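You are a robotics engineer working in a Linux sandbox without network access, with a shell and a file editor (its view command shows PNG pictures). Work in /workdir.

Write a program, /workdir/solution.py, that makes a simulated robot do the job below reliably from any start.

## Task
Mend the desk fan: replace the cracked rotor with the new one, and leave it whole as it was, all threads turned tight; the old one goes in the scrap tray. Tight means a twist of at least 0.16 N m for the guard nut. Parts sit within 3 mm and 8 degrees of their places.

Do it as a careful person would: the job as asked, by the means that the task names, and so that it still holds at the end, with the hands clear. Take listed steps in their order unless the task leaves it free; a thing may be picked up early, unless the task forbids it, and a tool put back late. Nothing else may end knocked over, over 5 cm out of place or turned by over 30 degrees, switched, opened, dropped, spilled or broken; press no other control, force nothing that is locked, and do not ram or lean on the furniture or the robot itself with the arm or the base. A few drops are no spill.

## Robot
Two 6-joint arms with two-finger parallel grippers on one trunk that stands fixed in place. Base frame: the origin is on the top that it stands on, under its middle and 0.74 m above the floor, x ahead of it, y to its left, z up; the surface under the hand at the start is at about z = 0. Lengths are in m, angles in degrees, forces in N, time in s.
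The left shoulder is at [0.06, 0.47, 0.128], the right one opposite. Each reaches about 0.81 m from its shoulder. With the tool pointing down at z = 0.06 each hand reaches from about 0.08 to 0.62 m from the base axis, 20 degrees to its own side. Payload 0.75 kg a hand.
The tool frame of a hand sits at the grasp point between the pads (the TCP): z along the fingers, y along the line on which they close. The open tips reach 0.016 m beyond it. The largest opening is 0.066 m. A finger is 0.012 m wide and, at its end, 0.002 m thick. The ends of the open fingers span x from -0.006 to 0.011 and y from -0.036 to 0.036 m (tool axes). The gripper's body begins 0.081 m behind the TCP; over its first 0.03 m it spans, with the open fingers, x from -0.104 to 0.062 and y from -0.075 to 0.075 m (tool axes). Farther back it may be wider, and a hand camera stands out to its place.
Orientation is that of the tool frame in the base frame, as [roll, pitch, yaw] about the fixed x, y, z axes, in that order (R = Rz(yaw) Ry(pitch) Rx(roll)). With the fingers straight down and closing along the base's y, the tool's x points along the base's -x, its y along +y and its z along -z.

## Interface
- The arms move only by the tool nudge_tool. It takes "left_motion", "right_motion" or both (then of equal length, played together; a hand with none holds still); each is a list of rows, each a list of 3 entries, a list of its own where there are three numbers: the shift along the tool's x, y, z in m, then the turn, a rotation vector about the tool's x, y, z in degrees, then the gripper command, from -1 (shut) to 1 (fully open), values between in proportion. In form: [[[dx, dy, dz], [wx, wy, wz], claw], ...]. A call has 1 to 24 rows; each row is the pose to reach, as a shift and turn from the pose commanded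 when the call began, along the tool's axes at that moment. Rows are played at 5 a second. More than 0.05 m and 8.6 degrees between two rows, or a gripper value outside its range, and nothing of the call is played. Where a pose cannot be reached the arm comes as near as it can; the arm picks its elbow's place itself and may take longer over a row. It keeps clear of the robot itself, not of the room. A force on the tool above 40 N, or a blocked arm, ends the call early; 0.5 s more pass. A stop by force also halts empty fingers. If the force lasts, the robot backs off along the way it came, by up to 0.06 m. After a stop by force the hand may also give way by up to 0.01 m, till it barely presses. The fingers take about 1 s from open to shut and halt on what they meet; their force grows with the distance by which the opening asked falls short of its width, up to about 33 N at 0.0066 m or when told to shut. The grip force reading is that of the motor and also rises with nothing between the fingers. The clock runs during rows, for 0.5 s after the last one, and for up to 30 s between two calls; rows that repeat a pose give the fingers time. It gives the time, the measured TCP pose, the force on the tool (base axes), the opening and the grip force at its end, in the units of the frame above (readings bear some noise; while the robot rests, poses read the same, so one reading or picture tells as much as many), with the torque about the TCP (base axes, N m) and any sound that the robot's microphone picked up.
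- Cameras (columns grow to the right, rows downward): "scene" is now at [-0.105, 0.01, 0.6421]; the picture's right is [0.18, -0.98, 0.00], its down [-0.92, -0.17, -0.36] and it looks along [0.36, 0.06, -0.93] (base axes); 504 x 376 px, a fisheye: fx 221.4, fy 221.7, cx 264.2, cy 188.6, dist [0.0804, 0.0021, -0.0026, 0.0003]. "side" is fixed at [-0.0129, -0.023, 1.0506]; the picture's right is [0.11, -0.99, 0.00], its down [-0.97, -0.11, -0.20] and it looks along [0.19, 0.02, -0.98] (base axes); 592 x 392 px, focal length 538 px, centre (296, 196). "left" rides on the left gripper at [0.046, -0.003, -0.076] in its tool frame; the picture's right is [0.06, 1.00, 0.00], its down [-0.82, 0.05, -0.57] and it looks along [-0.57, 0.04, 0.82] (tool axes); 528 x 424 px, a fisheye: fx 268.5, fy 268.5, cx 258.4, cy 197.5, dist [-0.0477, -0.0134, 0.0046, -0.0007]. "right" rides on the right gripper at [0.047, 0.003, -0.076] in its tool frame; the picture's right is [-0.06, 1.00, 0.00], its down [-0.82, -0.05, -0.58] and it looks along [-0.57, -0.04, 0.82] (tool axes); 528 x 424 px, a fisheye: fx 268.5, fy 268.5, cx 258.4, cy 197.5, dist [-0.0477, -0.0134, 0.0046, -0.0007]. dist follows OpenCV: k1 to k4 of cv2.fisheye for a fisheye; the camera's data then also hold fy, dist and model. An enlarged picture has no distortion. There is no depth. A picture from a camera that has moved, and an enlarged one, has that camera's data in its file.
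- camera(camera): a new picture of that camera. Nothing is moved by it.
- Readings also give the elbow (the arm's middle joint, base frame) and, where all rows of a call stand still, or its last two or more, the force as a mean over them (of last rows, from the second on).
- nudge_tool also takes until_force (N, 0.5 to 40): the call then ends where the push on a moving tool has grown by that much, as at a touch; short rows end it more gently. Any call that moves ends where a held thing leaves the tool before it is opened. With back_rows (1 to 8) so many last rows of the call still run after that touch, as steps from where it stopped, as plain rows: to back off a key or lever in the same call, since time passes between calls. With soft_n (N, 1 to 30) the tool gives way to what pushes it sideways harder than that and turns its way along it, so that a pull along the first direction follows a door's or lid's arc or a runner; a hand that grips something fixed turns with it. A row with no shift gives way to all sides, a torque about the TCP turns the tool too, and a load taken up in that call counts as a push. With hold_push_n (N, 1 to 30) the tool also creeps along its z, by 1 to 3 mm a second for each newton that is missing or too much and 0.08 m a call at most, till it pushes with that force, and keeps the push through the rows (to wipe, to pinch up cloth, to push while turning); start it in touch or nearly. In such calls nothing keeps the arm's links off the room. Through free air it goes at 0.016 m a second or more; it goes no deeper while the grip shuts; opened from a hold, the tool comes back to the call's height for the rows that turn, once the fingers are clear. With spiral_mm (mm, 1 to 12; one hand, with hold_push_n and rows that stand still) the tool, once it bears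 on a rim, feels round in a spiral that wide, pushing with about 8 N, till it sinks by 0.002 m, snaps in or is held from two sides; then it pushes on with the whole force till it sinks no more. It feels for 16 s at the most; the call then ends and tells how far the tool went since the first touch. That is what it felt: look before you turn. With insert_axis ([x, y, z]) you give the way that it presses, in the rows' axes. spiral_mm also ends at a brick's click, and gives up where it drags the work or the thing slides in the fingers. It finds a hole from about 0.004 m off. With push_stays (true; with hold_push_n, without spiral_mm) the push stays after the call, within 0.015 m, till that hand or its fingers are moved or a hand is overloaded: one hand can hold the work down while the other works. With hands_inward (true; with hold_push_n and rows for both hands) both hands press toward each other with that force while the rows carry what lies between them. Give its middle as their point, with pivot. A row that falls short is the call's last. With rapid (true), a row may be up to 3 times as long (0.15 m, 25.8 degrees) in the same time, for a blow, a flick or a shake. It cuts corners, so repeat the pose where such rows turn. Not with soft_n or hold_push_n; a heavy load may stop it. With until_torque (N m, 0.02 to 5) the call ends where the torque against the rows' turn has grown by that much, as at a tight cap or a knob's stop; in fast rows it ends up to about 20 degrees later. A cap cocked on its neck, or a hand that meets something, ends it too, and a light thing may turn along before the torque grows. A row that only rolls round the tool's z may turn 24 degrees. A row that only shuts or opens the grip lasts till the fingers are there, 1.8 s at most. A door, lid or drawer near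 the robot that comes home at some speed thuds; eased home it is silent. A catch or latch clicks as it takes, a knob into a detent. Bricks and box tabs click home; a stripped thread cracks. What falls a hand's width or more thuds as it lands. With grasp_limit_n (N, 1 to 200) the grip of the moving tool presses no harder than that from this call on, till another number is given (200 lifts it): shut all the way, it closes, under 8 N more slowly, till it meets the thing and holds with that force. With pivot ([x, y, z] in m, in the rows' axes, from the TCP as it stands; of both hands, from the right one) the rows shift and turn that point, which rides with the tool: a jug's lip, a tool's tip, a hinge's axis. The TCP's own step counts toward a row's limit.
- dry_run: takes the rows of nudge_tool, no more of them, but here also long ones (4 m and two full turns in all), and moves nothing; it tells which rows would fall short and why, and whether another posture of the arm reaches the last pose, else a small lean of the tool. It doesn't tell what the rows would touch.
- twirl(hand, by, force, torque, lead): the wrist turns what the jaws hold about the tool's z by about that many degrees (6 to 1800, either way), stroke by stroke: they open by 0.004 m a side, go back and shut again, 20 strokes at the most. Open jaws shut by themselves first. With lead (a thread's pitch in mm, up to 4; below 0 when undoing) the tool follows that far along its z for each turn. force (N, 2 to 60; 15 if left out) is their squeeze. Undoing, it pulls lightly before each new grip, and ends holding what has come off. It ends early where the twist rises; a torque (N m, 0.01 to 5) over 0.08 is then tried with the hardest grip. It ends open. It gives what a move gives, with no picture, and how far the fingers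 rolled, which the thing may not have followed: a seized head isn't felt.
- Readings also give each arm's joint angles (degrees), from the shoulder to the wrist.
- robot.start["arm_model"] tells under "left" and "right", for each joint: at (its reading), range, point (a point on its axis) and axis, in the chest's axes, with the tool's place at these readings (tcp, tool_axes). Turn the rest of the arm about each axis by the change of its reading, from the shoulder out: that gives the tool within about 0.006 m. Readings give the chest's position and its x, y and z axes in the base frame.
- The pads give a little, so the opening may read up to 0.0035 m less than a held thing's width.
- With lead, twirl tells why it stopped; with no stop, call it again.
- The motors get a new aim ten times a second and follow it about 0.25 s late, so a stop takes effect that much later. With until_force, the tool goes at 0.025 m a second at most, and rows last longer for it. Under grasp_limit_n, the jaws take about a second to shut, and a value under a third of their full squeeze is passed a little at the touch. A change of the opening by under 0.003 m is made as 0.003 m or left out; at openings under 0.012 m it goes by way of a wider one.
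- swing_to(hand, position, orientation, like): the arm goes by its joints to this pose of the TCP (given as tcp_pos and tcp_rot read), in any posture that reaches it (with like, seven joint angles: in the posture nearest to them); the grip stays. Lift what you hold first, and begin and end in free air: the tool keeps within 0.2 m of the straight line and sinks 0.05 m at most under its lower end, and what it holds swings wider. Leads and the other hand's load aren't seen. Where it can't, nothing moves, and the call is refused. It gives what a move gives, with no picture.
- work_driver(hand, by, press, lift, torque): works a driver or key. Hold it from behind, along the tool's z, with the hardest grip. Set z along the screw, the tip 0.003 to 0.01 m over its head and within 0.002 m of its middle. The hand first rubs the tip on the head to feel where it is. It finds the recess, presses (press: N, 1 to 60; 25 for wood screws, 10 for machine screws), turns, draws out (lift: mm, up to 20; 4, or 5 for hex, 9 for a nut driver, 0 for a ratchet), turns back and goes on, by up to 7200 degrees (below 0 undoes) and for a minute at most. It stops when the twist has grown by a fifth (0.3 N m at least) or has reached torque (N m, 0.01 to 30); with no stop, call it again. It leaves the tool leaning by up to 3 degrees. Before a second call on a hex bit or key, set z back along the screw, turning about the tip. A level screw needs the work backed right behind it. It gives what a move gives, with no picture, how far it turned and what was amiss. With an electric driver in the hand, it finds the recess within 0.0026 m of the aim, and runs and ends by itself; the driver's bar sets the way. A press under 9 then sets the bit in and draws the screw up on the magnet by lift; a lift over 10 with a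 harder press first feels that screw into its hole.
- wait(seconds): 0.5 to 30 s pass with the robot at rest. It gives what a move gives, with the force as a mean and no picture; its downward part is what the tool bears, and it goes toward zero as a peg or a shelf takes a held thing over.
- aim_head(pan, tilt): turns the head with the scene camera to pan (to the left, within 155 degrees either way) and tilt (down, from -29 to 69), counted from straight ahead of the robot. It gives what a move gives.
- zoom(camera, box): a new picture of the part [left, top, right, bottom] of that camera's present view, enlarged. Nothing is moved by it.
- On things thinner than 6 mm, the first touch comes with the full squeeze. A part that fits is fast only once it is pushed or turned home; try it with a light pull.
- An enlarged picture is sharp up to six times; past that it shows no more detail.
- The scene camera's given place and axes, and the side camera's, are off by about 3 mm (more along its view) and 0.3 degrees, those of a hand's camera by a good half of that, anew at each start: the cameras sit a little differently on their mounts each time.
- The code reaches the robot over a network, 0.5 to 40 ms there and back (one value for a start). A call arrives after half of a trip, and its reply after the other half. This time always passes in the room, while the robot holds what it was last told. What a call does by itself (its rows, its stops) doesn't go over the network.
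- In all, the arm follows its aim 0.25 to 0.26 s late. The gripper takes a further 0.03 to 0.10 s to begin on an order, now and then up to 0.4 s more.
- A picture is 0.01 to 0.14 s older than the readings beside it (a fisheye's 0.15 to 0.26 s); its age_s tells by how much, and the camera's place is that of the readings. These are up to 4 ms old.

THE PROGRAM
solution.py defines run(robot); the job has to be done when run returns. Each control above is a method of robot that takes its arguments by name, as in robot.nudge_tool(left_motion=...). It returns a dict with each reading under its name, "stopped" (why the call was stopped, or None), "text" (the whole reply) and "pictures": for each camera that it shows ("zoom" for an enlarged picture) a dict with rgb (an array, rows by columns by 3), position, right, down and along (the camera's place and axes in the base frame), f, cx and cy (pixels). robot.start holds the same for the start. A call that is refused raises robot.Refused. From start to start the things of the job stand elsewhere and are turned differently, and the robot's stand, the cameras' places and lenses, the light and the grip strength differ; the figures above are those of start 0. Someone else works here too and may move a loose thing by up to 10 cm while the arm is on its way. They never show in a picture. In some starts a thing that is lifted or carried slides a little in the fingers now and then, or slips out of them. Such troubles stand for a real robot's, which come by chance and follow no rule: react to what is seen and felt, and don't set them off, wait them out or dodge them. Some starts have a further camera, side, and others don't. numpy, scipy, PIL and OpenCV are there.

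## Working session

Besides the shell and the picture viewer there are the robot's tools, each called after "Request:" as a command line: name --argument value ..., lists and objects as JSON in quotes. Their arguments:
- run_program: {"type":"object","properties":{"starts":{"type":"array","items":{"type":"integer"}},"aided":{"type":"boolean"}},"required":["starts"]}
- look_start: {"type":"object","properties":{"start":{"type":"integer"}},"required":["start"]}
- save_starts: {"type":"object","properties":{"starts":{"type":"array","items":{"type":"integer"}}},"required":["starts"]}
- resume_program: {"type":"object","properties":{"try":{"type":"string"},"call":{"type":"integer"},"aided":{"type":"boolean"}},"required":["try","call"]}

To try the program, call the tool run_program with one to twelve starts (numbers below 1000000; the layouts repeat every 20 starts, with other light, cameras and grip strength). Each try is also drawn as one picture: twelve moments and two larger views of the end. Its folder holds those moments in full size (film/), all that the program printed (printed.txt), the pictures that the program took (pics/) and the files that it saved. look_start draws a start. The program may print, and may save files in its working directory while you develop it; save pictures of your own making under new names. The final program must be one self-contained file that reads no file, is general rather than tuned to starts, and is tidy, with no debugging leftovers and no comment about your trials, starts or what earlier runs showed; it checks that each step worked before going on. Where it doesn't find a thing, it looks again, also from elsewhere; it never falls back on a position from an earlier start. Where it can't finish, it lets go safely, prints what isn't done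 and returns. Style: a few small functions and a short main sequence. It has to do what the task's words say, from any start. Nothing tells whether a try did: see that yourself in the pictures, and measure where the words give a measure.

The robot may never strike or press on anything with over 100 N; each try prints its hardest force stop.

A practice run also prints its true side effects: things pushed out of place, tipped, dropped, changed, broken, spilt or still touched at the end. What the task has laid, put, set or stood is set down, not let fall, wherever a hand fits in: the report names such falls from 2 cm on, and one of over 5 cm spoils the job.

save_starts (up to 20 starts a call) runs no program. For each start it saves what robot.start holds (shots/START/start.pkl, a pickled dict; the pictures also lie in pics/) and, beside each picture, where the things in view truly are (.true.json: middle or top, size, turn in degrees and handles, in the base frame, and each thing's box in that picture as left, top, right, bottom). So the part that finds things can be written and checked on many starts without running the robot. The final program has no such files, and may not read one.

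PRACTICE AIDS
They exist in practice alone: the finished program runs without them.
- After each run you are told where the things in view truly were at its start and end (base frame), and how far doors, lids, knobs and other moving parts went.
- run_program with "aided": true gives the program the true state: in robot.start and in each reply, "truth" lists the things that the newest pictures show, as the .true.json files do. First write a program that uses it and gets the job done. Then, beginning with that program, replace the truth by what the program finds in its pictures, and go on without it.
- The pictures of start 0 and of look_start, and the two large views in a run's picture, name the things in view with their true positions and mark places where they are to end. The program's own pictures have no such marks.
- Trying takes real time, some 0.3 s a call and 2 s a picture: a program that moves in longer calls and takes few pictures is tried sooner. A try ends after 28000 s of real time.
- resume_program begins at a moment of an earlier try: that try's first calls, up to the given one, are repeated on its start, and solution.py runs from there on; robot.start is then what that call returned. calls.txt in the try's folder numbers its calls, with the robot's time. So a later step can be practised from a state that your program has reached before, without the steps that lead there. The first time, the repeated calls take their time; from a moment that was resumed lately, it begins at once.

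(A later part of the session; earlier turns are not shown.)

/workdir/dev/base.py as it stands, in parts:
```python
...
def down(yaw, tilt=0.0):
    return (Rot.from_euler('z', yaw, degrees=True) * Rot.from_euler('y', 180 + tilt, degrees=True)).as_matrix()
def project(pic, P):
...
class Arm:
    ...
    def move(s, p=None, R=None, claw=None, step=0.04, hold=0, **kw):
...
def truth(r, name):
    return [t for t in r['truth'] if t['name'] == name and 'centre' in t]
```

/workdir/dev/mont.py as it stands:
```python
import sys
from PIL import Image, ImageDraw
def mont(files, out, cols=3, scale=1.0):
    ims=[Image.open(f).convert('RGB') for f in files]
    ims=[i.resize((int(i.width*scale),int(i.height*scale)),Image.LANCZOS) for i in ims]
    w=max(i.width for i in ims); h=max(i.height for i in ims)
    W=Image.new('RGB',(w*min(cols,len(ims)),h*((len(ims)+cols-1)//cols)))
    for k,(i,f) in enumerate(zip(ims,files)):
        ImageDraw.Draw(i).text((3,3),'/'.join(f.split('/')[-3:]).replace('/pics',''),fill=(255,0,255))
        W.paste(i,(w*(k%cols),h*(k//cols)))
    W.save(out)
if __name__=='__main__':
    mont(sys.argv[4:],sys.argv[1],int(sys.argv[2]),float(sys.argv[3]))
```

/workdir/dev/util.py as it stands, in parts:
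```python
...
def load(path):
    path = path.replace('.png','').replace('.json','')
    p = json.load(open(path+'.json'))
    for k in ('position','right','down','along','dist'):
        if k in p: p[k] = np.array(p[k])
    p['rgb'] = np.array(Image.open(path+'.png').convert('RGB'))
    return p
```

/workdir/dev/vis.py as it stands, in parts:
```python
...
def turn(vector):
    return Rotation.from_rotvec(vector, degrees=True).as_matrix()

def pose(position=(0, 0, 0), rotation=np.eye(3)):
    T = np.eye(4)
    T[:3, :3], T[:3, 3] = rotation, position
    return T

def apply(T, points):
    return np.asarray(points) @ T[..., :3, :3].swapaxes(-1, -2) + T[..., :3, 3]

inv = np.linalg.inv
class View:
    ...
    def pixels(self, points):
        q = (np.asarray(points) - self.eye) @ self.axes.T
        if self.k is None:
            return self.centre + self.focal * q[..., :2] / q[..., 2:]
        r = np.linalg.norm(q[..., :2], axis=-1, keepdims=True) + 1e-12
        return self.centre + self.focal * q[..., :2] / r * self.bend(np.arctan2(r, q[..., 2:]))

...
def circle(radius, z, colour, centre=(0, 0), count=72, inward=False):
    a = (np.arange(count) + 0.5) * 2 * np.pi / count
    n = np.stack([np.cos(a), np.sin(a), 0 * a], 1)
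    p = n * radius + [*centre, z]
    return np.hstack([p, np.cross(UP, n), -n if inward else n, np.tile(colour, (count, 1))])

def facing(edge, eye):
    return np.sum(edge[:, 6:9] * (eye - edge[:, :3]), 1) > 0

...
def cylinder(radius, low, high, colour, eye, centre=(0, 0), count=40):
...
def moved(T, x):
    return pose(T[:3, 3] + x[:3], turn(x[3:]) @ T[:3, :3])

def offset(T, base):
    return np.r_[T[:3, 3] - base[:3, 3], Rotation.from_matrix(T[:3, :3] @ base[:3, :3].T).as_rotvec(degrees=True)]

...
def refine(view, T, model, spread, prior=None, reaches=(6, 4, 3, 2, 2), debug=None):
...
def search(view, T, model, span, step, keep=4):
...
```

View /tmp/a.png

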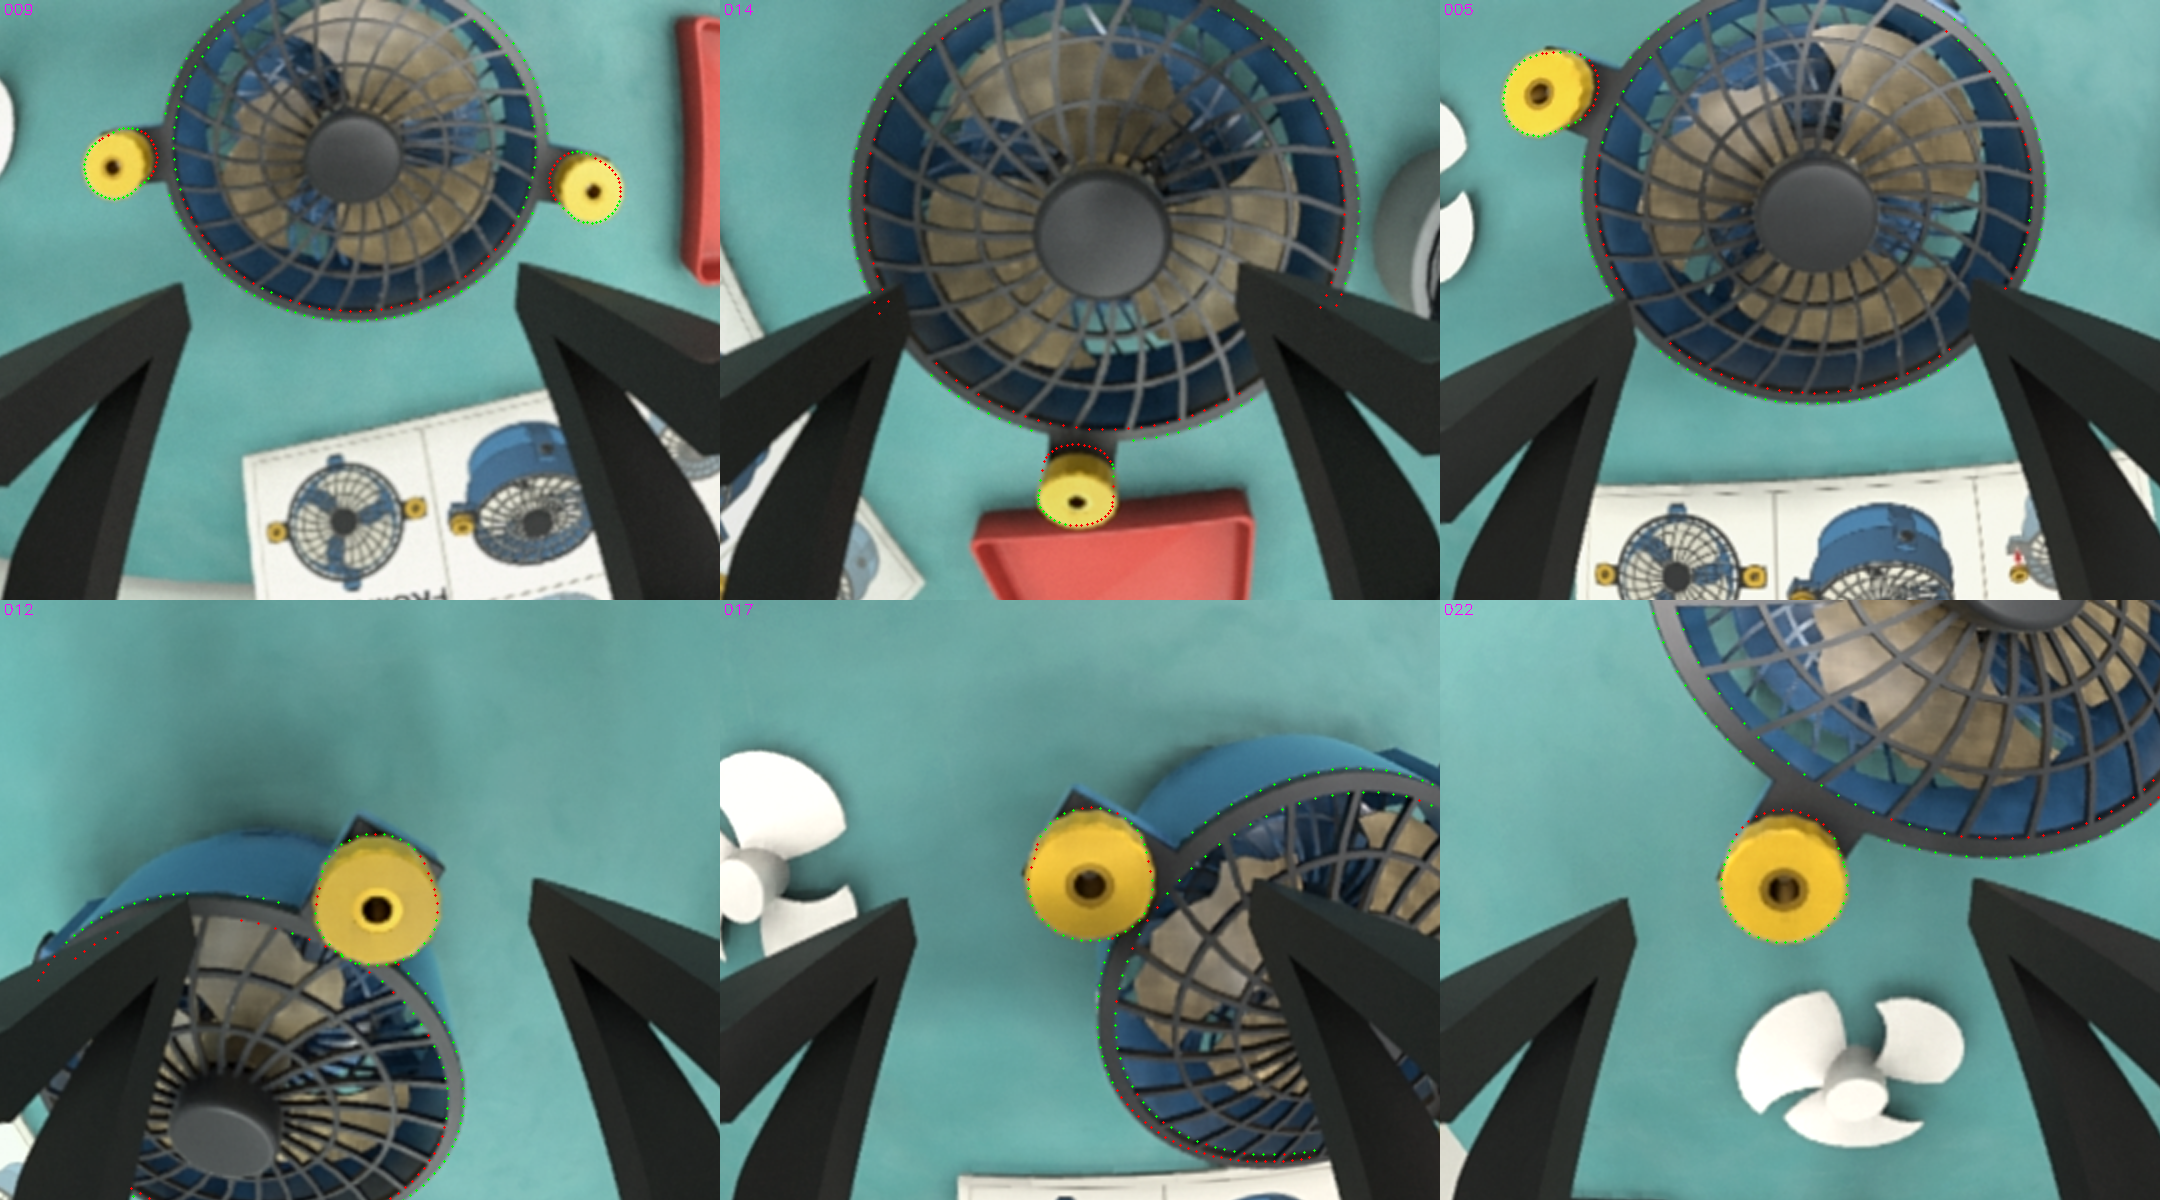

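```bash
cd /workdir; cat dev/base.py > solution.py; cat >> solution.py <<'EOF'
import pickle
def zoom_at(robot, cam, pic, P, half):
    u, v = project(pic, P)[0]
    return robot.zoom(camera=cam, box=[int(u-half), int(v-half), int(u+half), int(v+half)])
def run(robot):
    L, R = Arm(robot, 'left'), Arm(robot, 'right')
    fan = np.array(truth(robot.start, 'desk fan')[0]['centre'])
    nuts = sorted([np.array(t['centre']) for t in truth(robot.start, 'guard nut')], key=lambda p: p[1])
    L.move([0.3, 0.35, 0.3])
    rng = np.random.default_rng(0); log = []
    for c in (nuts[0]+[0,0,.06], fan+[0,0,.11]):
        R.move(c, down(40))
        for i in range(40):
            s = .008 if i < 20 else .002
            R.move(c + rng.uniform(-s, s, 3), Rot.from_rotvec(rng.uniform(-s,s,3)*200, degrees=True).as_matrix() @ down(40), hold=1)
            log.append((R.p, R.R, {k: v for k, v in R.last.items() if k not in ('pictures','truth')}))
        for i in range(6):
            R.move(hold=4)
            log.append((R.p, R.R, {k: v for k, v in R.last.items() if k not in ('pictures','truth')}))
    pickle.dump(log, open('log.pkl', 'wb'))
    R.move(nuts[0]+[0,0,.06], down(53))
    R.move(nuts[0]+[0,0,.05], down(53, -50))
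    d = down(53,-50)[:,2]
    R.move(nuts[0]-d*.04+[0,0,.0], hold=3)
    pic = robot.camera(camera='right')['pictures']['right']
    zoom_at(robot, 'right', pic, nuts[0], 50)
    zoom_at(robot, 'right', pic, fan+[0,0,.05], 45)
EOF
```

```text
(no output)
```

Request:
run_program --starts '[1]' --aided true

```text
start 1: the program ran to its end; ended at 104 s after 101 calls; force stops 0; side effects: none; picture: runs/004_start1/film.png
truly, at the start (base frame, m): desk fan middle [0.292, 0.001, 0.053], turned -127.0 degrees; fan guard middle [0.292, 0.001, 0.104], turned -127.0 degrees; new rotor middle [0.252, -0.238, 0.014], turned -105.0 degrees; guard nut middle [0.346, 0.073, 0.106], turned -127.0 degrees; guard nut middle [0.237, -0.07, 0.106], turned -127.0 degrees; cracked rotor middle [0.289, 0.001, 0.078], turned -127.0 degrees; scrap tray top [0.26, 0.326, 0.004], turned -105.0 degrees; scrap tray middle [0.26, 0.326, 0.015], turned -105.0 degrees; leaflet middle [0.596, 0.017, 0.133], turned -92.0 degrees
truly, at the end (base frame, m): desk fan middle [0.292, 0.001, 0.053], turned -127.0 degrees; fan guard middle [0.292, 0.001, 0.104], turned -127.0 degrees; new rotor middle [0.252, -0.238, 0.014], turned -105.0 degrees; guard nut middle [0.346, 0.073, 0.106], turned -127.0 degrees; guard nut middle [0.237, -0.07, 0.106], turned -127.0 degrees; cracked rotor middle [0.289, 0.001, 0.078], turned -127.0 degrees; scrap tray top [0.26, 0.326, 0.004], turned -105.0 degrees; scrap tray middle [0.26, 0.326, 0.015], turned -105.0 degrees; leaflet middle [0.596, 0.017, 0.133], turned -92.0 degrees
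0.6, 1.8, 0.5] None [63.7, 37.0, 0.0, 46.8, 0.0, 96.0, 23.5] []
right cmd [0.2909 0.0018 0.1638] err [ 0.0022 -0.0006  0.004 ] rot [ 0.2 -0.3 -0. ] F [-7.3, -15.1, -4.0] None [63.7, 37.1, 0.0, 46.0, 0.0, 97.1, 23.6] []
right cmd [0.2921 0.0024 0.1629] err [0.0011 0.0004 0.0014] rot [ 0.1  0.  -0. ] F [0.7, 2.0, 2.6] None [63.8, 37.1, 0.0, 46.6, 0.0, 96.2, 24.0] []
right cmd [0.2928 0.0024 0.1637] err [0.0002 0.0004 0.0025] rot [ 0.3 -0.1 -0.1] F [-9.7, -20.5, -7.7] None [63.8, 37.1, 0.0, 46.2, 0.0, 96.5, 23.7] []
right cmd [0.2937 0.0006 0.1617] err [-0.0002  0.001   0.    ] rot [-0.4 -0.2  0.3] F [3.6, 9.7, 6.0] None [63.6, 37.2, 0.0, 47.0, 0.2, 96.1, 23.7] []
right cmd [0.2908 0.0015 0.1642] err [ 0.002   0.0005 -0.0024] rot [-0.2  0.4  0.2] F [1.6, 1.9, 1.2] None [63.7, 37.2, 0.0, 47.0, 0.2, 96.1, 23.8] []
right cmd [0.292  0.0023 0.1619] err [ 0.0009 -0.0004  0.0032] rot [0.2 0.1 0.1] F [-9.9, -20.1, -7.7] None [63.7, 37.1, 0.0, 46.4, 0.1, 96.6, 23.8] []
right cmd [0.2903 0.0021 0.1643] err [ 0.0012  0.0004 -0.0002] rot [-0.1  0.3  0.1] F [6.5, 12.1, 6.0] None [63.9, 37.2, 0.0, 46.6, 0.1, 96.5, 23.9] []
right cmd [0.2903 0.0021 0.1643] err [ 0.0011  0.0004 -0.0004] rot [-0.1  0.3  0.1] F [6.6, 10.5, 5.4] None [63.9, 37.2, 0.0, 46.7, 0.0, 96.5, 23.9] []
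right cmd [0.2903 0.0021 0.1643] err [ 0.001   0.0003 -0.0006] rot [-0.1  0.3  0.1] F [4.9, 8.5, 5.1] None [63.9, 37.2, 0.0, 46.7, 0.0, 96.4, 23.9] []
right cmd [0.2903 0.0021 0.1643] err [ 0.0009  0.0003 -0.0007] rot [-0.1  0.3  0.1] F [4.1, 8.7, 4.4] None [63.9, 37.2, 0.0, 46.7, 0.0, 96.4, 23.9] []
right cmd [0.2903 0.0021 0.1643] err [ 0.0007  0.0003 -0.0012] rot [-0.2  0.3  0.1] F [4.1, 6.1, 2.7] None [63.9, 37.1, 0.0, 46.8, 0.0, 96.4, 23.9] []
right cmd [0.2903 0.0021 0.1643] err [ 0.0007  0.0003 -0.0012] rot [-0.2  0.3  0.1] F [3.0, 6.6, 3.8] None [63.9, 37.1, 0.0, 46.8, 0.0, 96.4, 23.9] []
right cmd [0.2903 0.0021 0.1643] err [ 0.0006  0.0003 -0.0013] rot [-0.2  0.3  0.2] F [3.2, 6.4, 2.4] None [63.9, 37.1, 0.0, 46.8, 0.0, 96.4, 23.9] []
right cmd [ 0.237 -0.07   0.166] err [ 0.0019 -0.0001 -0.0086] rot [-1.1  0.3 -0.5] F [7.0, 15.4, 2.7] None [66.0, 17.1, 0.0, 80.6, -0.2, 83.6, 13.4] []
right cmd [ 0.237 -0.07   0.156] err [ 0.0019 -0.0005 -0.0049] rot [-0.8  0.4 -0.8] F [3.6, 12.0, -0.6] None [72.9, -4.9, 0.0, 125.0, -51.5, 20.0, 63.5] []
right cmd [ 0.2186 -0.0945  0.1317] err [ 0.001   0.0017 -0.0045] rot [-0.7 -0.3 -0.2] F [3.7, 11.6, -0.9] None [75.5, -7.0, 0.0, 132.9, -69.3, 18.8, 82.9] []
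```

```bash
cd /workdir; cat > dev/t2.py <<'EOF'
import sys; sys.path.insert(0,'dev')
from vis import *
import pickle
np.set_printoptions(precision=2,suppress=True,linewidth=200)
M=pickle.load(open('shots/1/start.pkl','rb'))['arm_model']['right']
def fk(q):
    T=np.eye(4); A=[];P=[]
    for i in (0,1,3,4,5,6):
        a=T[:3,:3]@M['axis'][i]; p=apply(T,M['point'][i]); A.append(a);P.append(p)
        R=turn(a*(q[i]-M['at'][i])); T=pose(p-R@p,R)@T
    tcp=apply(T,M['tcp'])
    J=np.array([np.r_[np.cross(a,tcp-p)*np.pi/180,a] for a,p in zip(A,P)]).T
    return tcp+[0,0,.128],J
log=pickle.load(open('runs/004_start1/log.pkl','rb'))
prev=None
for k,(p,R,r) in enumerate(log):
    q=np.array(r['right_joint angles']); tcp,J=fk(q)
    T=pose(r['right_tcp_pos'],Rotation.from_euler('xyz',r['right_tcp_rot'],degrees=True).as_matrix())
    e=np.linalg.solve(J,offset(T,pose(p,R)))
    if prev is not None and (k<14 or 24<k<46 or 50<k<60): print(k,'dcmd',np.linalg.solve(J,offset(pose(p,R),prev[0])),'dq',np.linalg.solve(J,offset(T,prev[1])),'err',e)
    prev=pose(p,R),T
print((tcp-T[:3,3])*1000)
EOF
python3 dev/t2.py;  P=runs/004_start1/pics; python3 dev/mont.py /tmp/b.png 3 1.2 $(ls $P/*.png | tail -n +5)
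```

```text
1 dcmd [-0.12 -0.82 -0.34  1.27 -1.56  2.61] dq [-0.15 -0.06 -0.03  1.37 -1.13  1.89] err [ 0.05  1.37  0.31 -0.11  0.18 -0.64]
2 dcmd [-0.65 -0.17 -0.26 -1.    2.7  -2.24] dq [-0.47 -0.25 -0.09 -0.83  2.26 -1.29] err [ 0.25  1.27  0.54 -0.01 -0.32  0.36]
3 dcmd [ 1.67  0.68  1.16 -0.58 -1.93  1.42] dq [ 1.37 -0.01  0.59 -0.82 -1.39  0.98] err [-0.06  0.62 -0.08 -0.22  0.24 -0.07]
4 dcmd [-1.18 -1.78 -0.37  1.19 -0.3  -1.33] dq [-0.88 -1.18 -0.04  1.12 -0.39 -1.08] err [ 0.25  1.21  0.27 -0.3   0.15  0.16]
5 dcmd [ 0.23  0.88  1.37 -0.81 -1.71  1.43] dq [-0.03  0.04  1.21 -0.48 -1.81  1.03] err [-0.02  0.41  0.05  0.04  0.07 -0.23]
6 dcmd [ 0.95  1.81 -5.12 -0.33  4.43  0.95] dq [ 0.91  0.49 -4.3  -0.31  3.86  1.04] err [-0.06 -0.95  0.91  0.06 -0.51 -0.14]
7 dcmd [-0.53 -2.54  5.4  -0.33 -4.87 -1.42] dq [-0.14 -0.58  4.73 -0.41 -4.3  -0.96] err [ 0.33  1.01  0.23 -0.02  0.07  0.33]
8 dcmd [ 0.87  2.62 -5.03  1.14  5.12  2.63] dq [ 0.5   0.73 -4.58  0.89  4.85  1.98] err [-0.06 -0.95  0.78 -0.24 -0.22 -0.35]
9 dcmd [-0.51 -3.12  5.58 -1.24 -4.91 -0.26] dq [-0.26 -1.13  4.93 -1.02 -4.63  0.22] err [ 0.18  1.03  0.13 -0.02  0.06  0.16]
10 dcmd [-0.05  0.88 -0.16 -0.09 -0.   -2.02] dq [-0.05  0.01  0.08 -0.09 -0.06 -1.74] err [ 0.19  0.17  0.37 -0.05  0.    0.45]
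11 dcmd [ 0.83  3.12 -5.45  0.38  4.14 -0.06] dq [ 0.63  1.91 -4.82 -0.    3.58 -0.21] err [-0.01 -1.07  1.03 -0.42 -0.57  0.3 ]
12 dcmd [-0.62 -0.37  0.12  0.39 -0.7  -0.88] dq [-0.36 -0.   -0.34  0.59 -0.04 -1.02] err [ 0.24 -0.71  0.57 -0.22  0.08  0.15]
13 dcmd [-1.31 -1.09  0.82 -0.17 -0.06 -0.63] dq [-1.19  0.04  0.12 -0.06 -0.02 -0.58] err [ 0.36  0.4  -0.11 -0.1   0.11  0.19]
25 dcmd [ 0.15 -0.47  0.67 -0.16 -0.12  0.27] dq [ 0.22 -0.01  0.33  0.   -0.09  0.22] err [-0.15  1.12 -0.09  0.02 -0.13 -0.09]
26 dcmd [-0.44  0.37 -1.15 -0.12  1.24 -0.21] dq [-0.28 -0.   -0.66 -0.06  1.24 -0.18] err [ 0.01  0.74  0.42  0.08 -0.14 -0.06]
27 dcmd [ 0.4   0.33 -0.42  0.   -0.13  0.05] dq [ 0.06  0.01 -0.25  0.    0.02 -0.04] err [-0.33  0.42  0.59  0.08  0.   -0.15]
28 dcmd [-0.41 -0.5   1.07  0.26 -1.06  0.11] dq [-0.03 -0.07  0.28  0.01 -0.65  0.28] err [ 0.05  0.85 -0.22 -0.16  0.41  0.01]
29 dcmd [-0.13  0.34 -0.75  0.43  0.64 -0.64] dq [ 0.01  0.02 -0.16  0.22  0.15 -0.51] err [ 0.19  0.52  0.38 -0.38 -0.08  0.13]
30 dcmd [-0.   -0.26  0.79 -0.24 -0.39  0.5 ] dq [-0.03 -0.01  0.24  0.09 -0.28  0.26] err [ 0.16  0.78 -0.18 -0.04  0.03 -0.11]
31 dcmd [ 0.55  0.22 -0.65 -0.41  0.33  0.31] dq [ 0.31 -0.05 -0.2  -0.45  0.02  0.37] err [-0.08  0.51  0.27 -0.07 -0.27 -0.05]
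32 dcmd [-0.17 -0.64  0.62 -0.14 -0.04 -0.35] dq [ 0.01 -0.01 -0.02  0.    0.03  0.01] err [ 0.1   1.14 -0.36  0.07 -0.2   0.31]
33 dcmd [-0.28  0.92 -0.85  0.37  0.42  0.14] dq [-0.1   0.01 -0.04  0.13  0.29 -0.11] err [ 0.29  0.23  0.45 -0.16 -0.34  0.06]
34 dcmd [ 0.27 -0.16 -0.25 -0.17  0.44 -0.15] dq [ 0.03 -0.01 -0.39 -0.09  0.66  0.03] err [ 0.05  0.38  0.32 -0.09 -0.12  0.25]
35 dcmd [ 0.19 -0.61  1.59 -0.09 -1.59  0.48] dq [-0.03 -0.02  0.74  0.05 -1.08 -0.13] err [-0.17  0.98 -0.54  0.04  0.4  -0.36]
36 dcmd [-0.6   0.37 -1.2   0.62  1.07 -0.46] dq [-0.26 -0.02 -0.34  0.27  0.45  0.01] err [ 0.17  0.59  0.32 -0.31 -0.22  0.11]
37 dcmd [ 0.46 -0.57  0.87 -0.35 -0.34  0.47] dq [ 0.2   0.01  0.1   0.05 -0.02  0.2 ] err [-0.08  1.18 -0.46  0.09  0.1  -0.17]
38 dcmd [-0.21  0.48 -0.59 -0.06  0.24 -0.7 ] dq [ 0.   -0.   -0.03 -0.    0.04 -0.3 ] err [ 0.13  0.69  0.09  0.14 -0.1   0.24]
39 dcmd [ 0.29 -0.12  0.58  0.1  -0.71  0.11] dq [ 0.07 -0.05  0.06 -0.04 -0.09 -0.03] err [-0.09  0.77 -0.43 -0.01  0.52  0.1 ]
40 dcmd [ 0. -0. -0.  0.  0. -0.] dq [ 0.02  0.01 -0.05  0.    0.04  0.02] err [-0.07  0.77 -0.48 -0.01  0.56  0.12]
41 dcmd [ 0. -0. -0.  0.  0. -0.] dq [ 0.05 -0.02 -0.01 -0.04 -0.06  0.05] err [-0.03  0.75 -0.49 -0.05  0.5   0.17]
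42 dcmd [ 0. -0. -0.  0.  0. -0.] dq [ 0.01 -0.02  0.05  0.   -0.03  0.01] err [-0.02  0.72 -0.43 -0.05  0.47  0.18]
43 dcmd [ 0. -0. -0.  0.  0. -0.] dq [-0.01 -0.02  0.03 -0.   -0.01 -0.01] err [-0.02  0.71 -0.41 -0.05  0.46  0.17]
44 dcmd [ 0. -0. -0.  0.  0. -0.] dq [ 0.01 -0.01  0.01  0.   -0.    0.01] err [-0.01  0.7  -0.39 -0.05  0.46  0.18]
45 dcmd [ 0. -0. -0.  0.  0. -0.] dq [ 0.   -0.   -0.02 -0.    0.02  0.  ] err [-0.01  0.7  -0.41 -0.05  0.48  0.18]
51 dcmd [-0.99  1.58 -1.58  1.98 -1.02 -3.96] dq [-0.84 -0.04 -0.11  1.89 -1.59 -3.43] err [ 0.02  1.05 -0.43 -0.17  0.46  0.15]
52 dcmd [-0.3  -2.7   2.19 -0.5  -0.73  0.39] dq [-0.11 -1.72  1.77 -0.43 -0.85  0.04] err [ 0.21  1.99 -0.76 -0.1   0.3  -0.19]
53 dcmd [ 0.31  0.87 -1.18 -1.    0.78  0.17] dq [ 0.01 -0.03 -0.57 -0.8   0.5   0.42] err [-0.1   1.06 -0.12  0.11  0.    0.07]
54 dcmd [ 0.36 -0.39  2.2  -0.33  0.26  1.43] dq [ 0.35  0.11  1.74 -0.44  0.33  1.2 ] err [-0.12  1.61 -0.64  0.02  0.08 -0.17]
55 dcmd [-0.08 -0.5   1.7   1.81 -3.35 -1.31] dq [ 0.08  0.02  1.45  1.42 -2.96 -0.56] err [ 0.04  2.18 -0.98 -0.38  0.54  0.55]
56 dcmd [-0.49  1.5  -2.41 -0.65  1.38 -0.52] dq [-0.25 -0.05 -1.18 -0.18  0.55 -0.85] err [ 0.29  0.59  0.31  0.07 -0.31  0.23]
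57 dcmd [ 1.38  1.63 -5.84 -1.7   4.72  2.44] dq [ 0.8   0.35 -5.47 -1.63  4.54  1.89] err [-0.29 -0.82  0.91  0.15 -0.6  -0.31]
58 dcmd [-1.11  0.09  1.12  1.28  0.21 -0.57] dq [-0.46  0.89 -0.4   0.74  1.15  0.04] err [ 0.36 -0.02 -0.59 -0.39  0.34  0.29]
59 dcmd [ 0.82 -0.23  0.49  1.01 -1.07  1.58] dq [ 0.47 -0.04  0.25  1.02 -0.69  1.11] err [ 0.01  0.18 -0.86 -0.39  0.73 -0.16]
[ 0.4  -0.29  0.54]
```

View /tmp/b.png

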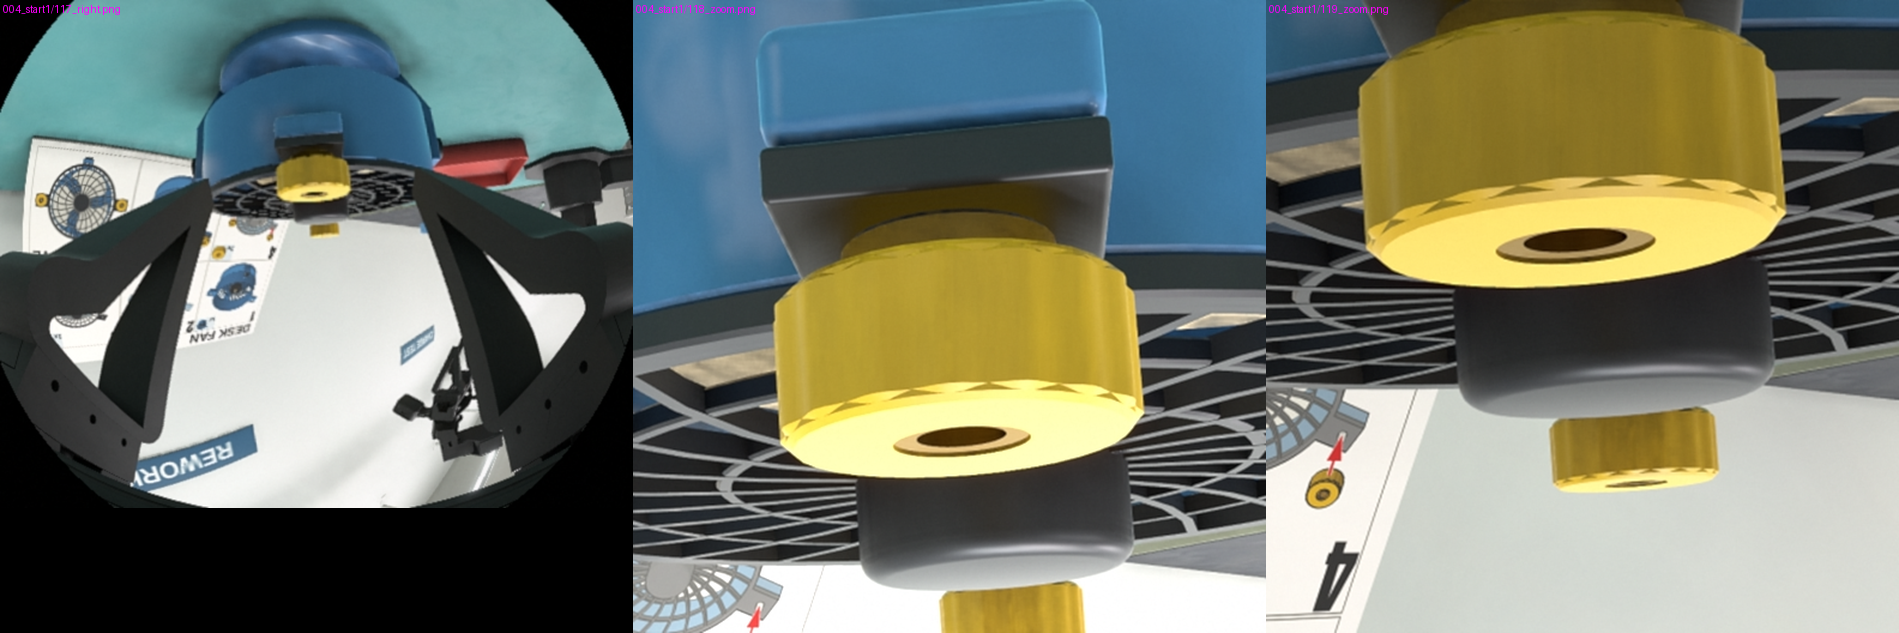

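```bash
cd /workdir; cat > dev/arm.py <<'EOF'

def hand_down(yaw, lean=0.0):
    return turn([0, 0, yaw]) @ turn([0, 180 + lean, 0])

class Hand:
    def __init__(self, robot, side):
        self.robot, self.side, self.claw = robot, side, 1.0
        self.take(robot.start)
        self.aim = self.at
        self.shoulder = np.array(robot.start['arm_model'][side]['point'][1]) + robot.start['chest position']

    def take(self, reply):
        self.reply = reply
        self.at = pose(reply[self.side + '_tcp_pos'], Rotation.from_euler('xyz', reply[self.side + '_tcp_rot'], degrees=True).as_matrix())
        self.opening = reply[self.side + '_opening']
        self.force = np.array(reply[self.side + '_force'])
        return reply

    def play(self, poses, **options):
        for i in range(0, len(poses), 24):
            steps = [inv(self.aim) @ T for T in poses[i:i + 24]]
            rows = [[S[:3, 3].tolist(), Rotation.from_matrix(S[:3, :3]).as_rotvec(degrees=True).tolist(), self.claw] for S in steps]
            self.take(self.robot.nudge_tool(**{self.side + '_motion': rows}, **options))
            self.aim = poses[i:i + 24][-1]
            if self.reply['stopped']:
                print('STOP', self.side, self.reply['stopped'])
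                self.aim = self.at
                return False
        return True

    def go(self, T, step=0.035, hold=0, **options):
        x = offset(T, self.aim)
        count = int(max(1, np.ceil(np.linalg.norm(x[:3]) / step), np.ceil(np.linalg.norm(x[3:]) / 8)))
        return self.play([moved(self.aim, x * i / count) for i in range(1, count + 1)] + [T] * hold, **options)

    def settle(self, T, within=0.0006, tries=8):
        for i in range(tries):
            x = offset(T, self.at)
            if np.linalg.norm(x[:3]) < within and np.linalg.norm(x[3:]) < 1.0:
                break
            x[3:] *= 0.7
            self.go(moved(self.aim, x * 0.9))
        print('  settle', i, (offset(T, self.at) * [1000, 1000, 1000, 1, 1, 1]).round(1))

    def grip(self, opening, **options):
        self.claw = float(np.clip(opening / 0.033 - 1, -1, 1))
        return self.play([self.aim] * 2, **options)

    def look(self):
        reply = self.take(self.robot.camera(camera=self.side))
        return View(reply['pictures'][self.side], self.at, self.opening)

    def zoom(self, view, point, half):
        u, v = view.pixels(np.array(point))
        reply = self.robot.zoom(camera=self.side, box=[int(u - half), int(v - half), int(u + half), int(v + half)])
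        return View(reply['pictures']['zoom'], self.at, self.opening, view.gain)

def truth(r, name):
    return [t for t in r['truth'] if t['name'] == name and 'centre' in t]
def tell(h, tag):
    r = h.reply; s = h.side
    extra = [l for l in r['text'].split('\n') if not l.startswith(('left_', 'right_', 'chest', 'head', 'time_s', 'left joints', 'right joints'))]
    print(tag, r['time_s'], r[s+'_tcp_pos'], r[s+'_tcp_rot'], 'F', r[s+'_force'], 'T', r[s+'_wrist_torque'], 'open', r[s+'_opening'], r[s+'_finger_force'], 'j', r[s+'_joint angles'], extra)
def show(r, *names):
    for n in names:
        print('   truth', n, [(t['centre'], t['yaw'], t['tilt']) for t in truth(r, n)])
np.set_printoptions(precision=4, suppress=True, linewidth=200)
EOF
cat > dev/models.py <<'EOF'
GREY = np.array([1, 0, -1]) / 30
YELLOW = np.array([1, 0, -1]) / 80
def nut_edges(eye, centre=(0, 0)):
    return cylinder(0.0127, 0.0053, 0.0147, YELLOW, eye, centre)
def guard_edges(eye, nuts=(-1, 1)):
    rim = cylinder(0.075, -0.004, 0, GREY, eye, count=120)
    inner = circle(0.070, 0, GREY, count=100, inward=True)
    inner[facing(inner, eye), 2] = -0.004
    return np.vstack([rim[np.abs(rim[:, 1]) > 0.016], inner] + [nut_edges(eye, (0.09 * s, 0)) for s in nuts])
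def locate(view, guess, model, span=(0.026, 0.026, 0.012), step=(0.002, 0.002, 0.006), spread=(0.02,) * 3 + (5,) * 3):
    fits = [refine(view, T, model, spread, guess, (8, 6, 4, 3, 2, 2)) for T in search(view, guess, model, span, step)]
    T, q = max(fits, key=lambda f: f[1])
    print('  locate', round(q, 2), (offset(T, guess) * [1000, 1000, 1000, 1, 1, 1]).round(1))
    return T
EOF
cat > dev/e1.py <<'EOF'
def run(robot):
    L, R = Hand(robot, 'left'), Hand(robot, 'right')
    t = truth(robot.start, 'desk fan')[0]
    fan = pose([*t['centre'][:2], 0.099], turn([0, 0, t['yaw']]))
    L.go(pose([.3, .3, .25], hand_down(0)))
    H = R
    grasp = lambda z: pose([.09, 0, z], hand_down(180))
    H.go(fan @ grasp(.06))
    fan = locate(H.look(), fan, guard_edges)
    H.go(fan @ grasp(.04)); H.settle(fan @ grasp(.04))
    fan = locate(H.look(), fan, guard_edges)
    H.grip(.045)
    H.go(moved(H.aim, offset(fan @ grasp(.021), H.at))); H.settle(fan @ grasp(.020))
    v = H.look(); fan = locate(v, fan, guard_edges)
    H.settle(fan @ grasp(.020))
    tell(H, 'before')
    for i in range(4):
        r = H.take(robot.twirl(hand=H.side, by=-360, lead=-1.0, force=25, torque=0.6)); tell(H, 'twirl')
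        H.look(); show(H.reply, 'guard nut', 'desk fan')
        if H.opening < .028: break
EOF
cat dev/vis.py dev/arm.py dev/models.py dev/e1.py > solution.py
```

```text
(no output)
```

Request:
run_program --starts '[1]' --aided true

```text
start 1: the program crashed; ended at 3 s after 3 calls; force stops 0; side effects: none; picture: runs/005_start1/film.png
truly, at the start (base frame, m): desk fan middle [0.292, 0.001, 0.053], turned -127.0 degrees; fan guard middle [0.292, 0.001, 0.104], turned -127.0 degrees; new rotor middle [0.252, -0.238, 0.014], turned -105.0 degrees; guard nut middle [0.346, 0.073, 0.106], turned -127.0 degrees; guard nut middle [0.237, -0.07, 0.106], turned -127.0 degrees; cracked rotor middle [0.289, 0.001, 0.078], turned -127.0 degrees; scrap tray top [0.26, 0.326, 0.004], turned -105.0 degrees; scrap tray middle [0.26, 0.326, 0.015], turned -105.0 degrees; leaflet middle [0.596, 0.017, 0.133], turned -92.0 degrees
truly, at the end (base frame, m): desk fan middle [0.292, 0.001, 0.053], turned -127.0 degrees; fan guard middle [0.292, 0.001, 0.104], turned -127.0 degrees; new rotor middle [0.252, -0.238, 0.014], turned -105.0 degrees; guard nut middle [0.346, 0.073, 0.106], turned -127.0 degrees; guard nut middle [0.237, -0.07, 0.106], turned -127.0 degrees; cracked rotor middle [0.289, 0.001, 0.078], turned -127.0 degrees; scrap tray top [0.26, 0.326, 0.004], turned -105.0 degrees; scrap tray middle [0.26, 0.326, 0.015], turned -105.0 degrees; leaflet middle [0.596, 0.017, 0.133], turned -92.0 degrees
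Traceback (most recent call last):
  File "solution.py", line 263, in run
    fan = locate(H.look(), fan, guard_edges)
                 ~~~~~~^^
  File "solution.py", line 223, in look
    reply = self.take(self.robot.camera(camera=self.side))
  File "solution.py", line 187, in take
    self.at = pose(reply[self.side + '_tcp_pos'], Rotation.from_euler('xyz', reply[self.side + '_tcp_rot'], degrees=True).as_matrix())
                   ~~~~~^^^^^^^^^^^^^^^^^^^^^^^^
KeyError: 'right_tcp_pos'
```

```bash
cd /workdir; D=$(ls -d runs/* | tail -1); cat $D/printed.txt; python3 dev/mont.py /tmp/b.png 4 .9 $(ls $D/pics/*.png | tail -n +5)
```

```text
Traceback (most recent call last):
  File "solution.py", line 263, in run
    fan = locate(H.look(), fan, guard_edges)
                 ~~~~~~^^
  File "solution.py", line 223, in look
    reply = self.take(self.robot.camera(camera=self.side))
  File "solution.py", line 187, in take
    self.at = pose(reply[self.side + '_tcp_pos'], Rotation.from_euler('xyz', reply[self.side + '_tcp_rot'], degrees=True).as_matrix())
                   ~~~~~^^^^^^^^^^^^^^^^^^^^^^^^
KeyError: 'right_tcp_pos'
```

```bash
cd /workdir; python3 - <<'EOF'
s=open('dev/arm.py').read()
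s=s.replace("""        self.aim = self.at
        self.shoulder""","""        self.aim = self.at
        self.mount = inv(camera_pose(robot.start['pictures'][side])) @ self.at
        self.shoulder""")
s=s.replace("""        reply = self.take(self.robot.camera(camera=self.side))
        return View(reply['pictures'][self.side], self.at, self.opening)""","""        self.seen = self.robot.camera(camera=self.side)
        picture = self.seen['pictures'][self.side]
        self.at = camera_pose(picture) @ self.mount
        return View(picture, self.at, self.opening)""")
s=s.replace("""class Hand:""","""def camera_pose(picture):
    axes = np.array([picture['right'], picture['down'], picture['along']]).T
    return pose(picture['position'], Rotation.from_matrix(axes).as_matrix())

class Hand:""")
open('dev/arm.py','w').write(s)
EOF
sed -i 's/show(H.reply/show(H.seen/' dev/e1.py; cat dev/vis.py dev/arm.py dev/models.py dev/e1.py > solution.py
cat > dev/last.sh <<'EOF'
cd /workdir; D=$(ls -d runs/* | tail -1); cat $D/printed.txt | cut -c1-${W:-600}; F=$(ls $D/pics/*.png | grep -v /000_); [ -n "$F" ] && python3 dev/mont.py /tmp/b.png ${1:-4} ${2:-.9} $F
EOF
```

```text
(no output)
```

Request:
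run_program --starts '[1]' --aided true

```text
start 1: the program ran to its end; ended at 66 s after 34 calls; force stops 0; side effects: df nut is still touched; picture: runs/006_start1/film.png
truly, at the start (base frame, m): desk fan middle [0.292, 0.001, 0.053], turned -127.0 degrees; fan guard middle [0.292, 0.001, 0.104], turned -127.0 degrees; new rotor middle [0.252, -0.238, 0.014], turned -105.0 degrees; guard nut middle [0.346, 0.073, 0.106], turned -127.0 degrees; guard nut middle [0.237, -0.07, 0.106], turned -127.0 degrees; cracked rotor middle [0.289, 0.001, 0.078], turned -127.0 degrees; scrap tray top [0.26, 0.326, 0.004], turned -105.0 degrees; scrap tray middle [0.26, 0.326, 0.015], turned -105.0 degrees; leaflet middle [0.596, 0.017, 0.133], turned -92.0 degrees
truly, at the end (base frame, m): desk fan middle [0.288, -0.001, 0.053], turned -129.0 degrees; fan guard middle [0.288, -0.001, 0.104], turned -129.0 degrees; new rotor middle [0.252, -0.238, 0.014], turned -105.0 degrees; guard nut middle [0.344, 0.069, 0.106], turned -129.0 degrees; guard nut middle [0.231, -0.071, 0.107], turned 33.0 degrees; cracked rotor middle [0.285, -0.002, 0.078], turned -129.0 degrees; scrap tray top [0.26, 0.326, 0.004], turned -105.0 degrees; scrap tray middle [0.26, 0.326, 0.015], turned -105.0 degrees; leaflet middle [0.596, 0.017, 0.133], turned -92.0 degrees
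  locate 0.73 [-13.1   6.7  -3.9   0.1   1.3   4.9]
  settle 7 [-0.7 -0.1 -1.  -0.   0.3  0. ]
  locate 0.71 [ 5.9 -0.   4.   0.3 -0.6 -2. ]
  settle 7 [-0.1 -1.2  0.5 -0.1 -0.  -0.1]
  locate 0.73 [-0.8 -2.5  2.2 -0.8 -0.1  0.1]
  settle 7 [0.5 0.4 1.  0.1 0.1 0. ]
before 25.0 [0.2335, -0.0697, 0.1214] [179.8, -0.8, -124.0] F [2.5, 2.1, -6.4] T [0.35, -0.25, 0.03] open 0.0448 0.0 j [66.4, 17.8, 0.0, 86.6, 0.3, 76.4, 10.3] []
twirl 65.9 [0.2286, -0.068, 0.1169] [-179.9, 0.4, 62.4] F [-1.4, -9.4, 0.7] T [0.46, 0.04, 0.0] open 0.0248 21.5 j [67.2, 17.7, 0.0, 87.6, 0.2, 75.1, -175.3] ['fingers rolled: -163.0', 'strokes: 5', 'stopped: the arm has no room for the strokes']
   truth guard nut [([0.344, 0.069, 0.106], -129.0, 0), ([0.231, -0.071, 0.107], 33.0, 0)]
   truth desk fan [([0.288, -0.001, 0.053], -129.0, 0)]
```

```bash
bash /workdir/dev/last.sh
```

```text
  locate 0.73 [-13.1   6.7  -3.9   0.1   1.3   4.9]
  settle 7 [-0.7 -0.1 -1.  -0.   0.3  0. ]
  locate 0.71 [ 5.9 -0.   4.   0.3 -0.6 -2. ]
  settle 7 [-0.1 -1.2  0.5 -0.1 -0.  -0.1]
  locate 0.73 [-0.8 -2.5  2.2 -0.8 -0.1  0.1]
  settle 7 [0.5 0.4 1.  0.1 0.1 0. ]
before 25.0 [0.2335, -0.0697, 0.1214] [179.8, -0.8, -124.0] F [2.5, 2.1, -6.4] T [0.35, -0.25, 0.03] open 0.0448 0.0 j [66.4, 17.8, 0.0, 86.6, 0.3, 76.4, 10.3] []
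twirl 65.9 [0.2286, -0.068, 0.1169] [-179.9, 0.4, 62.4] F [-1.4, -9.4, 0.7] T [0.46, 0.04, 0.0] open 0.0248 21.5 j [67.2, 17.7, 0.0, 87.6, 0.2, 75.1, -175.3] ['fingers rolled: -163.0', 'strokes: 5', 'stopped: the arm has no room for the strokes']
   truth guard nut [([0.344, 0.069, 0.106], -129.0, 0), ([0.231, -0.071, 0.107], 33.0, 0)]
   truth desk fan [([0.288, -0.001, 0.053], -129.0, 0)]
```

View /tmp/b.png

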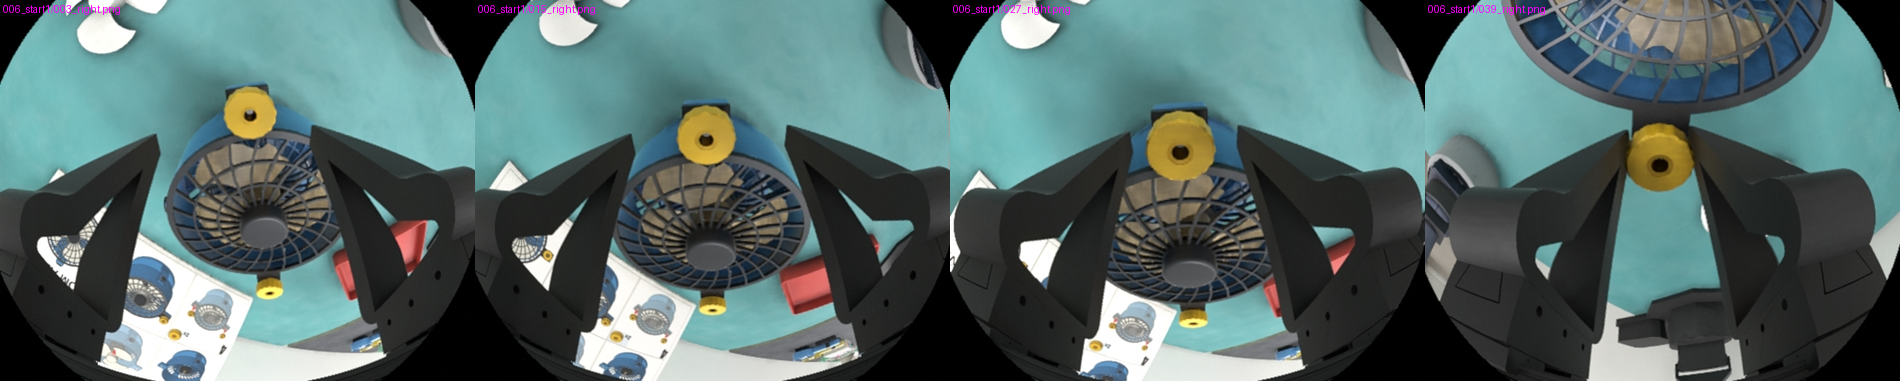

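```bash
cd /workdir; python3 - <<'EOF'
s=open('dev/arm.py').read()
a=s.index("    def settle"); b=s.index("    def grip")
s=s[:a]+'''    def jacobian(self):
        m, T, axes, points = self.model, np.eye(4), [], []
        for i in (0, 1, 3, 4, 5, 6):
            axes.append(T[:3, :3] @ m['axis'][i])
            points.append(apply(T, m['point'][i]))
            R = turn(axes[-1] * (self.joints[i] - m['at'][i]))
            T = pose(points[-1] - R @ points[-1], R) @ T
        return np.vstack([np.radians(np.cross(axes, apply(T, m['tcp']) - np.array(points))).T, np.array(axes).T])

    def step(self, T, rows=2, **options):
        J = self.jacobian()
        x = offset(T, self.at)
        W = np.diag([1 / 0.0003] * 3 + [1 / 0.6] * 3)
        dq = np.linalg.solve(J, x)
        for free in ([0, 2, 4, 5], [0, 2, 3, 4, 5]):
            part = np.linalg.lstsq(W @ J[:, free], W @ x, rcond=None)[0]
            if np.linalg.norm(W @ (J[:, free] @ part - x)) < 1.3:
                dq = np.zeros(6)
                dq[free] = part
                break
        dq[np.abs(dq) < LEAST] = 0
        way = np.sign(dq)
        lag = np.linalg.solve(J, offset(self.aim, self.at))
        lead = np.where(way == 0, np.clip(lag, -0.6 * BAND, 0.6 * BAND), way * np.maximum(BAND, np.minimum(way * lag, 3 * BAND)) + dq * GAIN)
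        x = offset(moved(self.at, J @ lead), self.aim)
        rows = max(rows, int(np.linalg.norm(x[:3]) / 0.004) + 1)
        q0 = self.at
        ok = self.play([moved(self.aim, x * i / rows) for i in range(1, rows + 1)] + [moved(self.aim, x)], **options)
        LOG.append((dq, lag, lead, np.linalg.solve(J, offset(self.at, q0)), np.linalg.solve(J, offset(self.aim, self.at))))
        return ok

    def settle(self, T, within=0.0006, tries=10):
        errs = []
        for i in range(tries):
            x = offset(T, self.at)
            errs.append(round(np.linalg.norm(x[:3]) * 1000, 1))
            if np.linalg.norm(x[:3]) < within and np.linalg.norm(x[3:]) < 1.0:
                break
            self.step(T)
        print('  settle', np.array(errs), (offset(T, self.at) * [1000, 1000, 1000, 1, 1, 1]).round(1))

'''+s[b:]
s=s.replace("        self.opening = reply","        self.joints = reply[self.side + '_joint angles']\n        self.opening = reply")
s=s.replace("        self.mount =","        self.model = robot.start['arm_model'][side]\n        self.mount =")
s=s.replace("class Hand:","BAND = np.array([0.1, 0.8, 0.3, 0.15, 0.25, 0.15])\nLEAST = np.array([0.025, 0.04, 0.03, 0.06, 0.05, 0.3])\nGAIN = 0.85\nLOG = []\nclass Hand:")
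open('dev/arm.py','w').write(s)
EOF
cat > dev/e2.py <<'EOF'
import pickle
def run(robot):
    L, R = Hand(robot, 'left'), Hand(robot, 'right')
    rng = np.random.default_rng(0)
    for H, s in ((L, 1), (R, -1)):
        H.go(pose([.25, .25*s, .25], hand_down(-50*s)))
    for H, s in ((L, 1), (R, -1)):
      for c in ([.22, .08*s, .17], [.33, .02*s, .16]):
        H.go(pose(c, hand_down(-50*s)))
        for i in range(5):
            H.settle(pose(c + rng.uniform(-.004, .004, 3), hand_down(-50*s)))
      H.go(pose([.25, .25*s, .25], hand_down(-50*s)))
    pickle.dump(LOG, open('log.pkl', 'wb'))
EOF
cat dev/vis.py dev/arm.py dev/models.py dev/e2.py > solution.py
```

```text
(no output)
```

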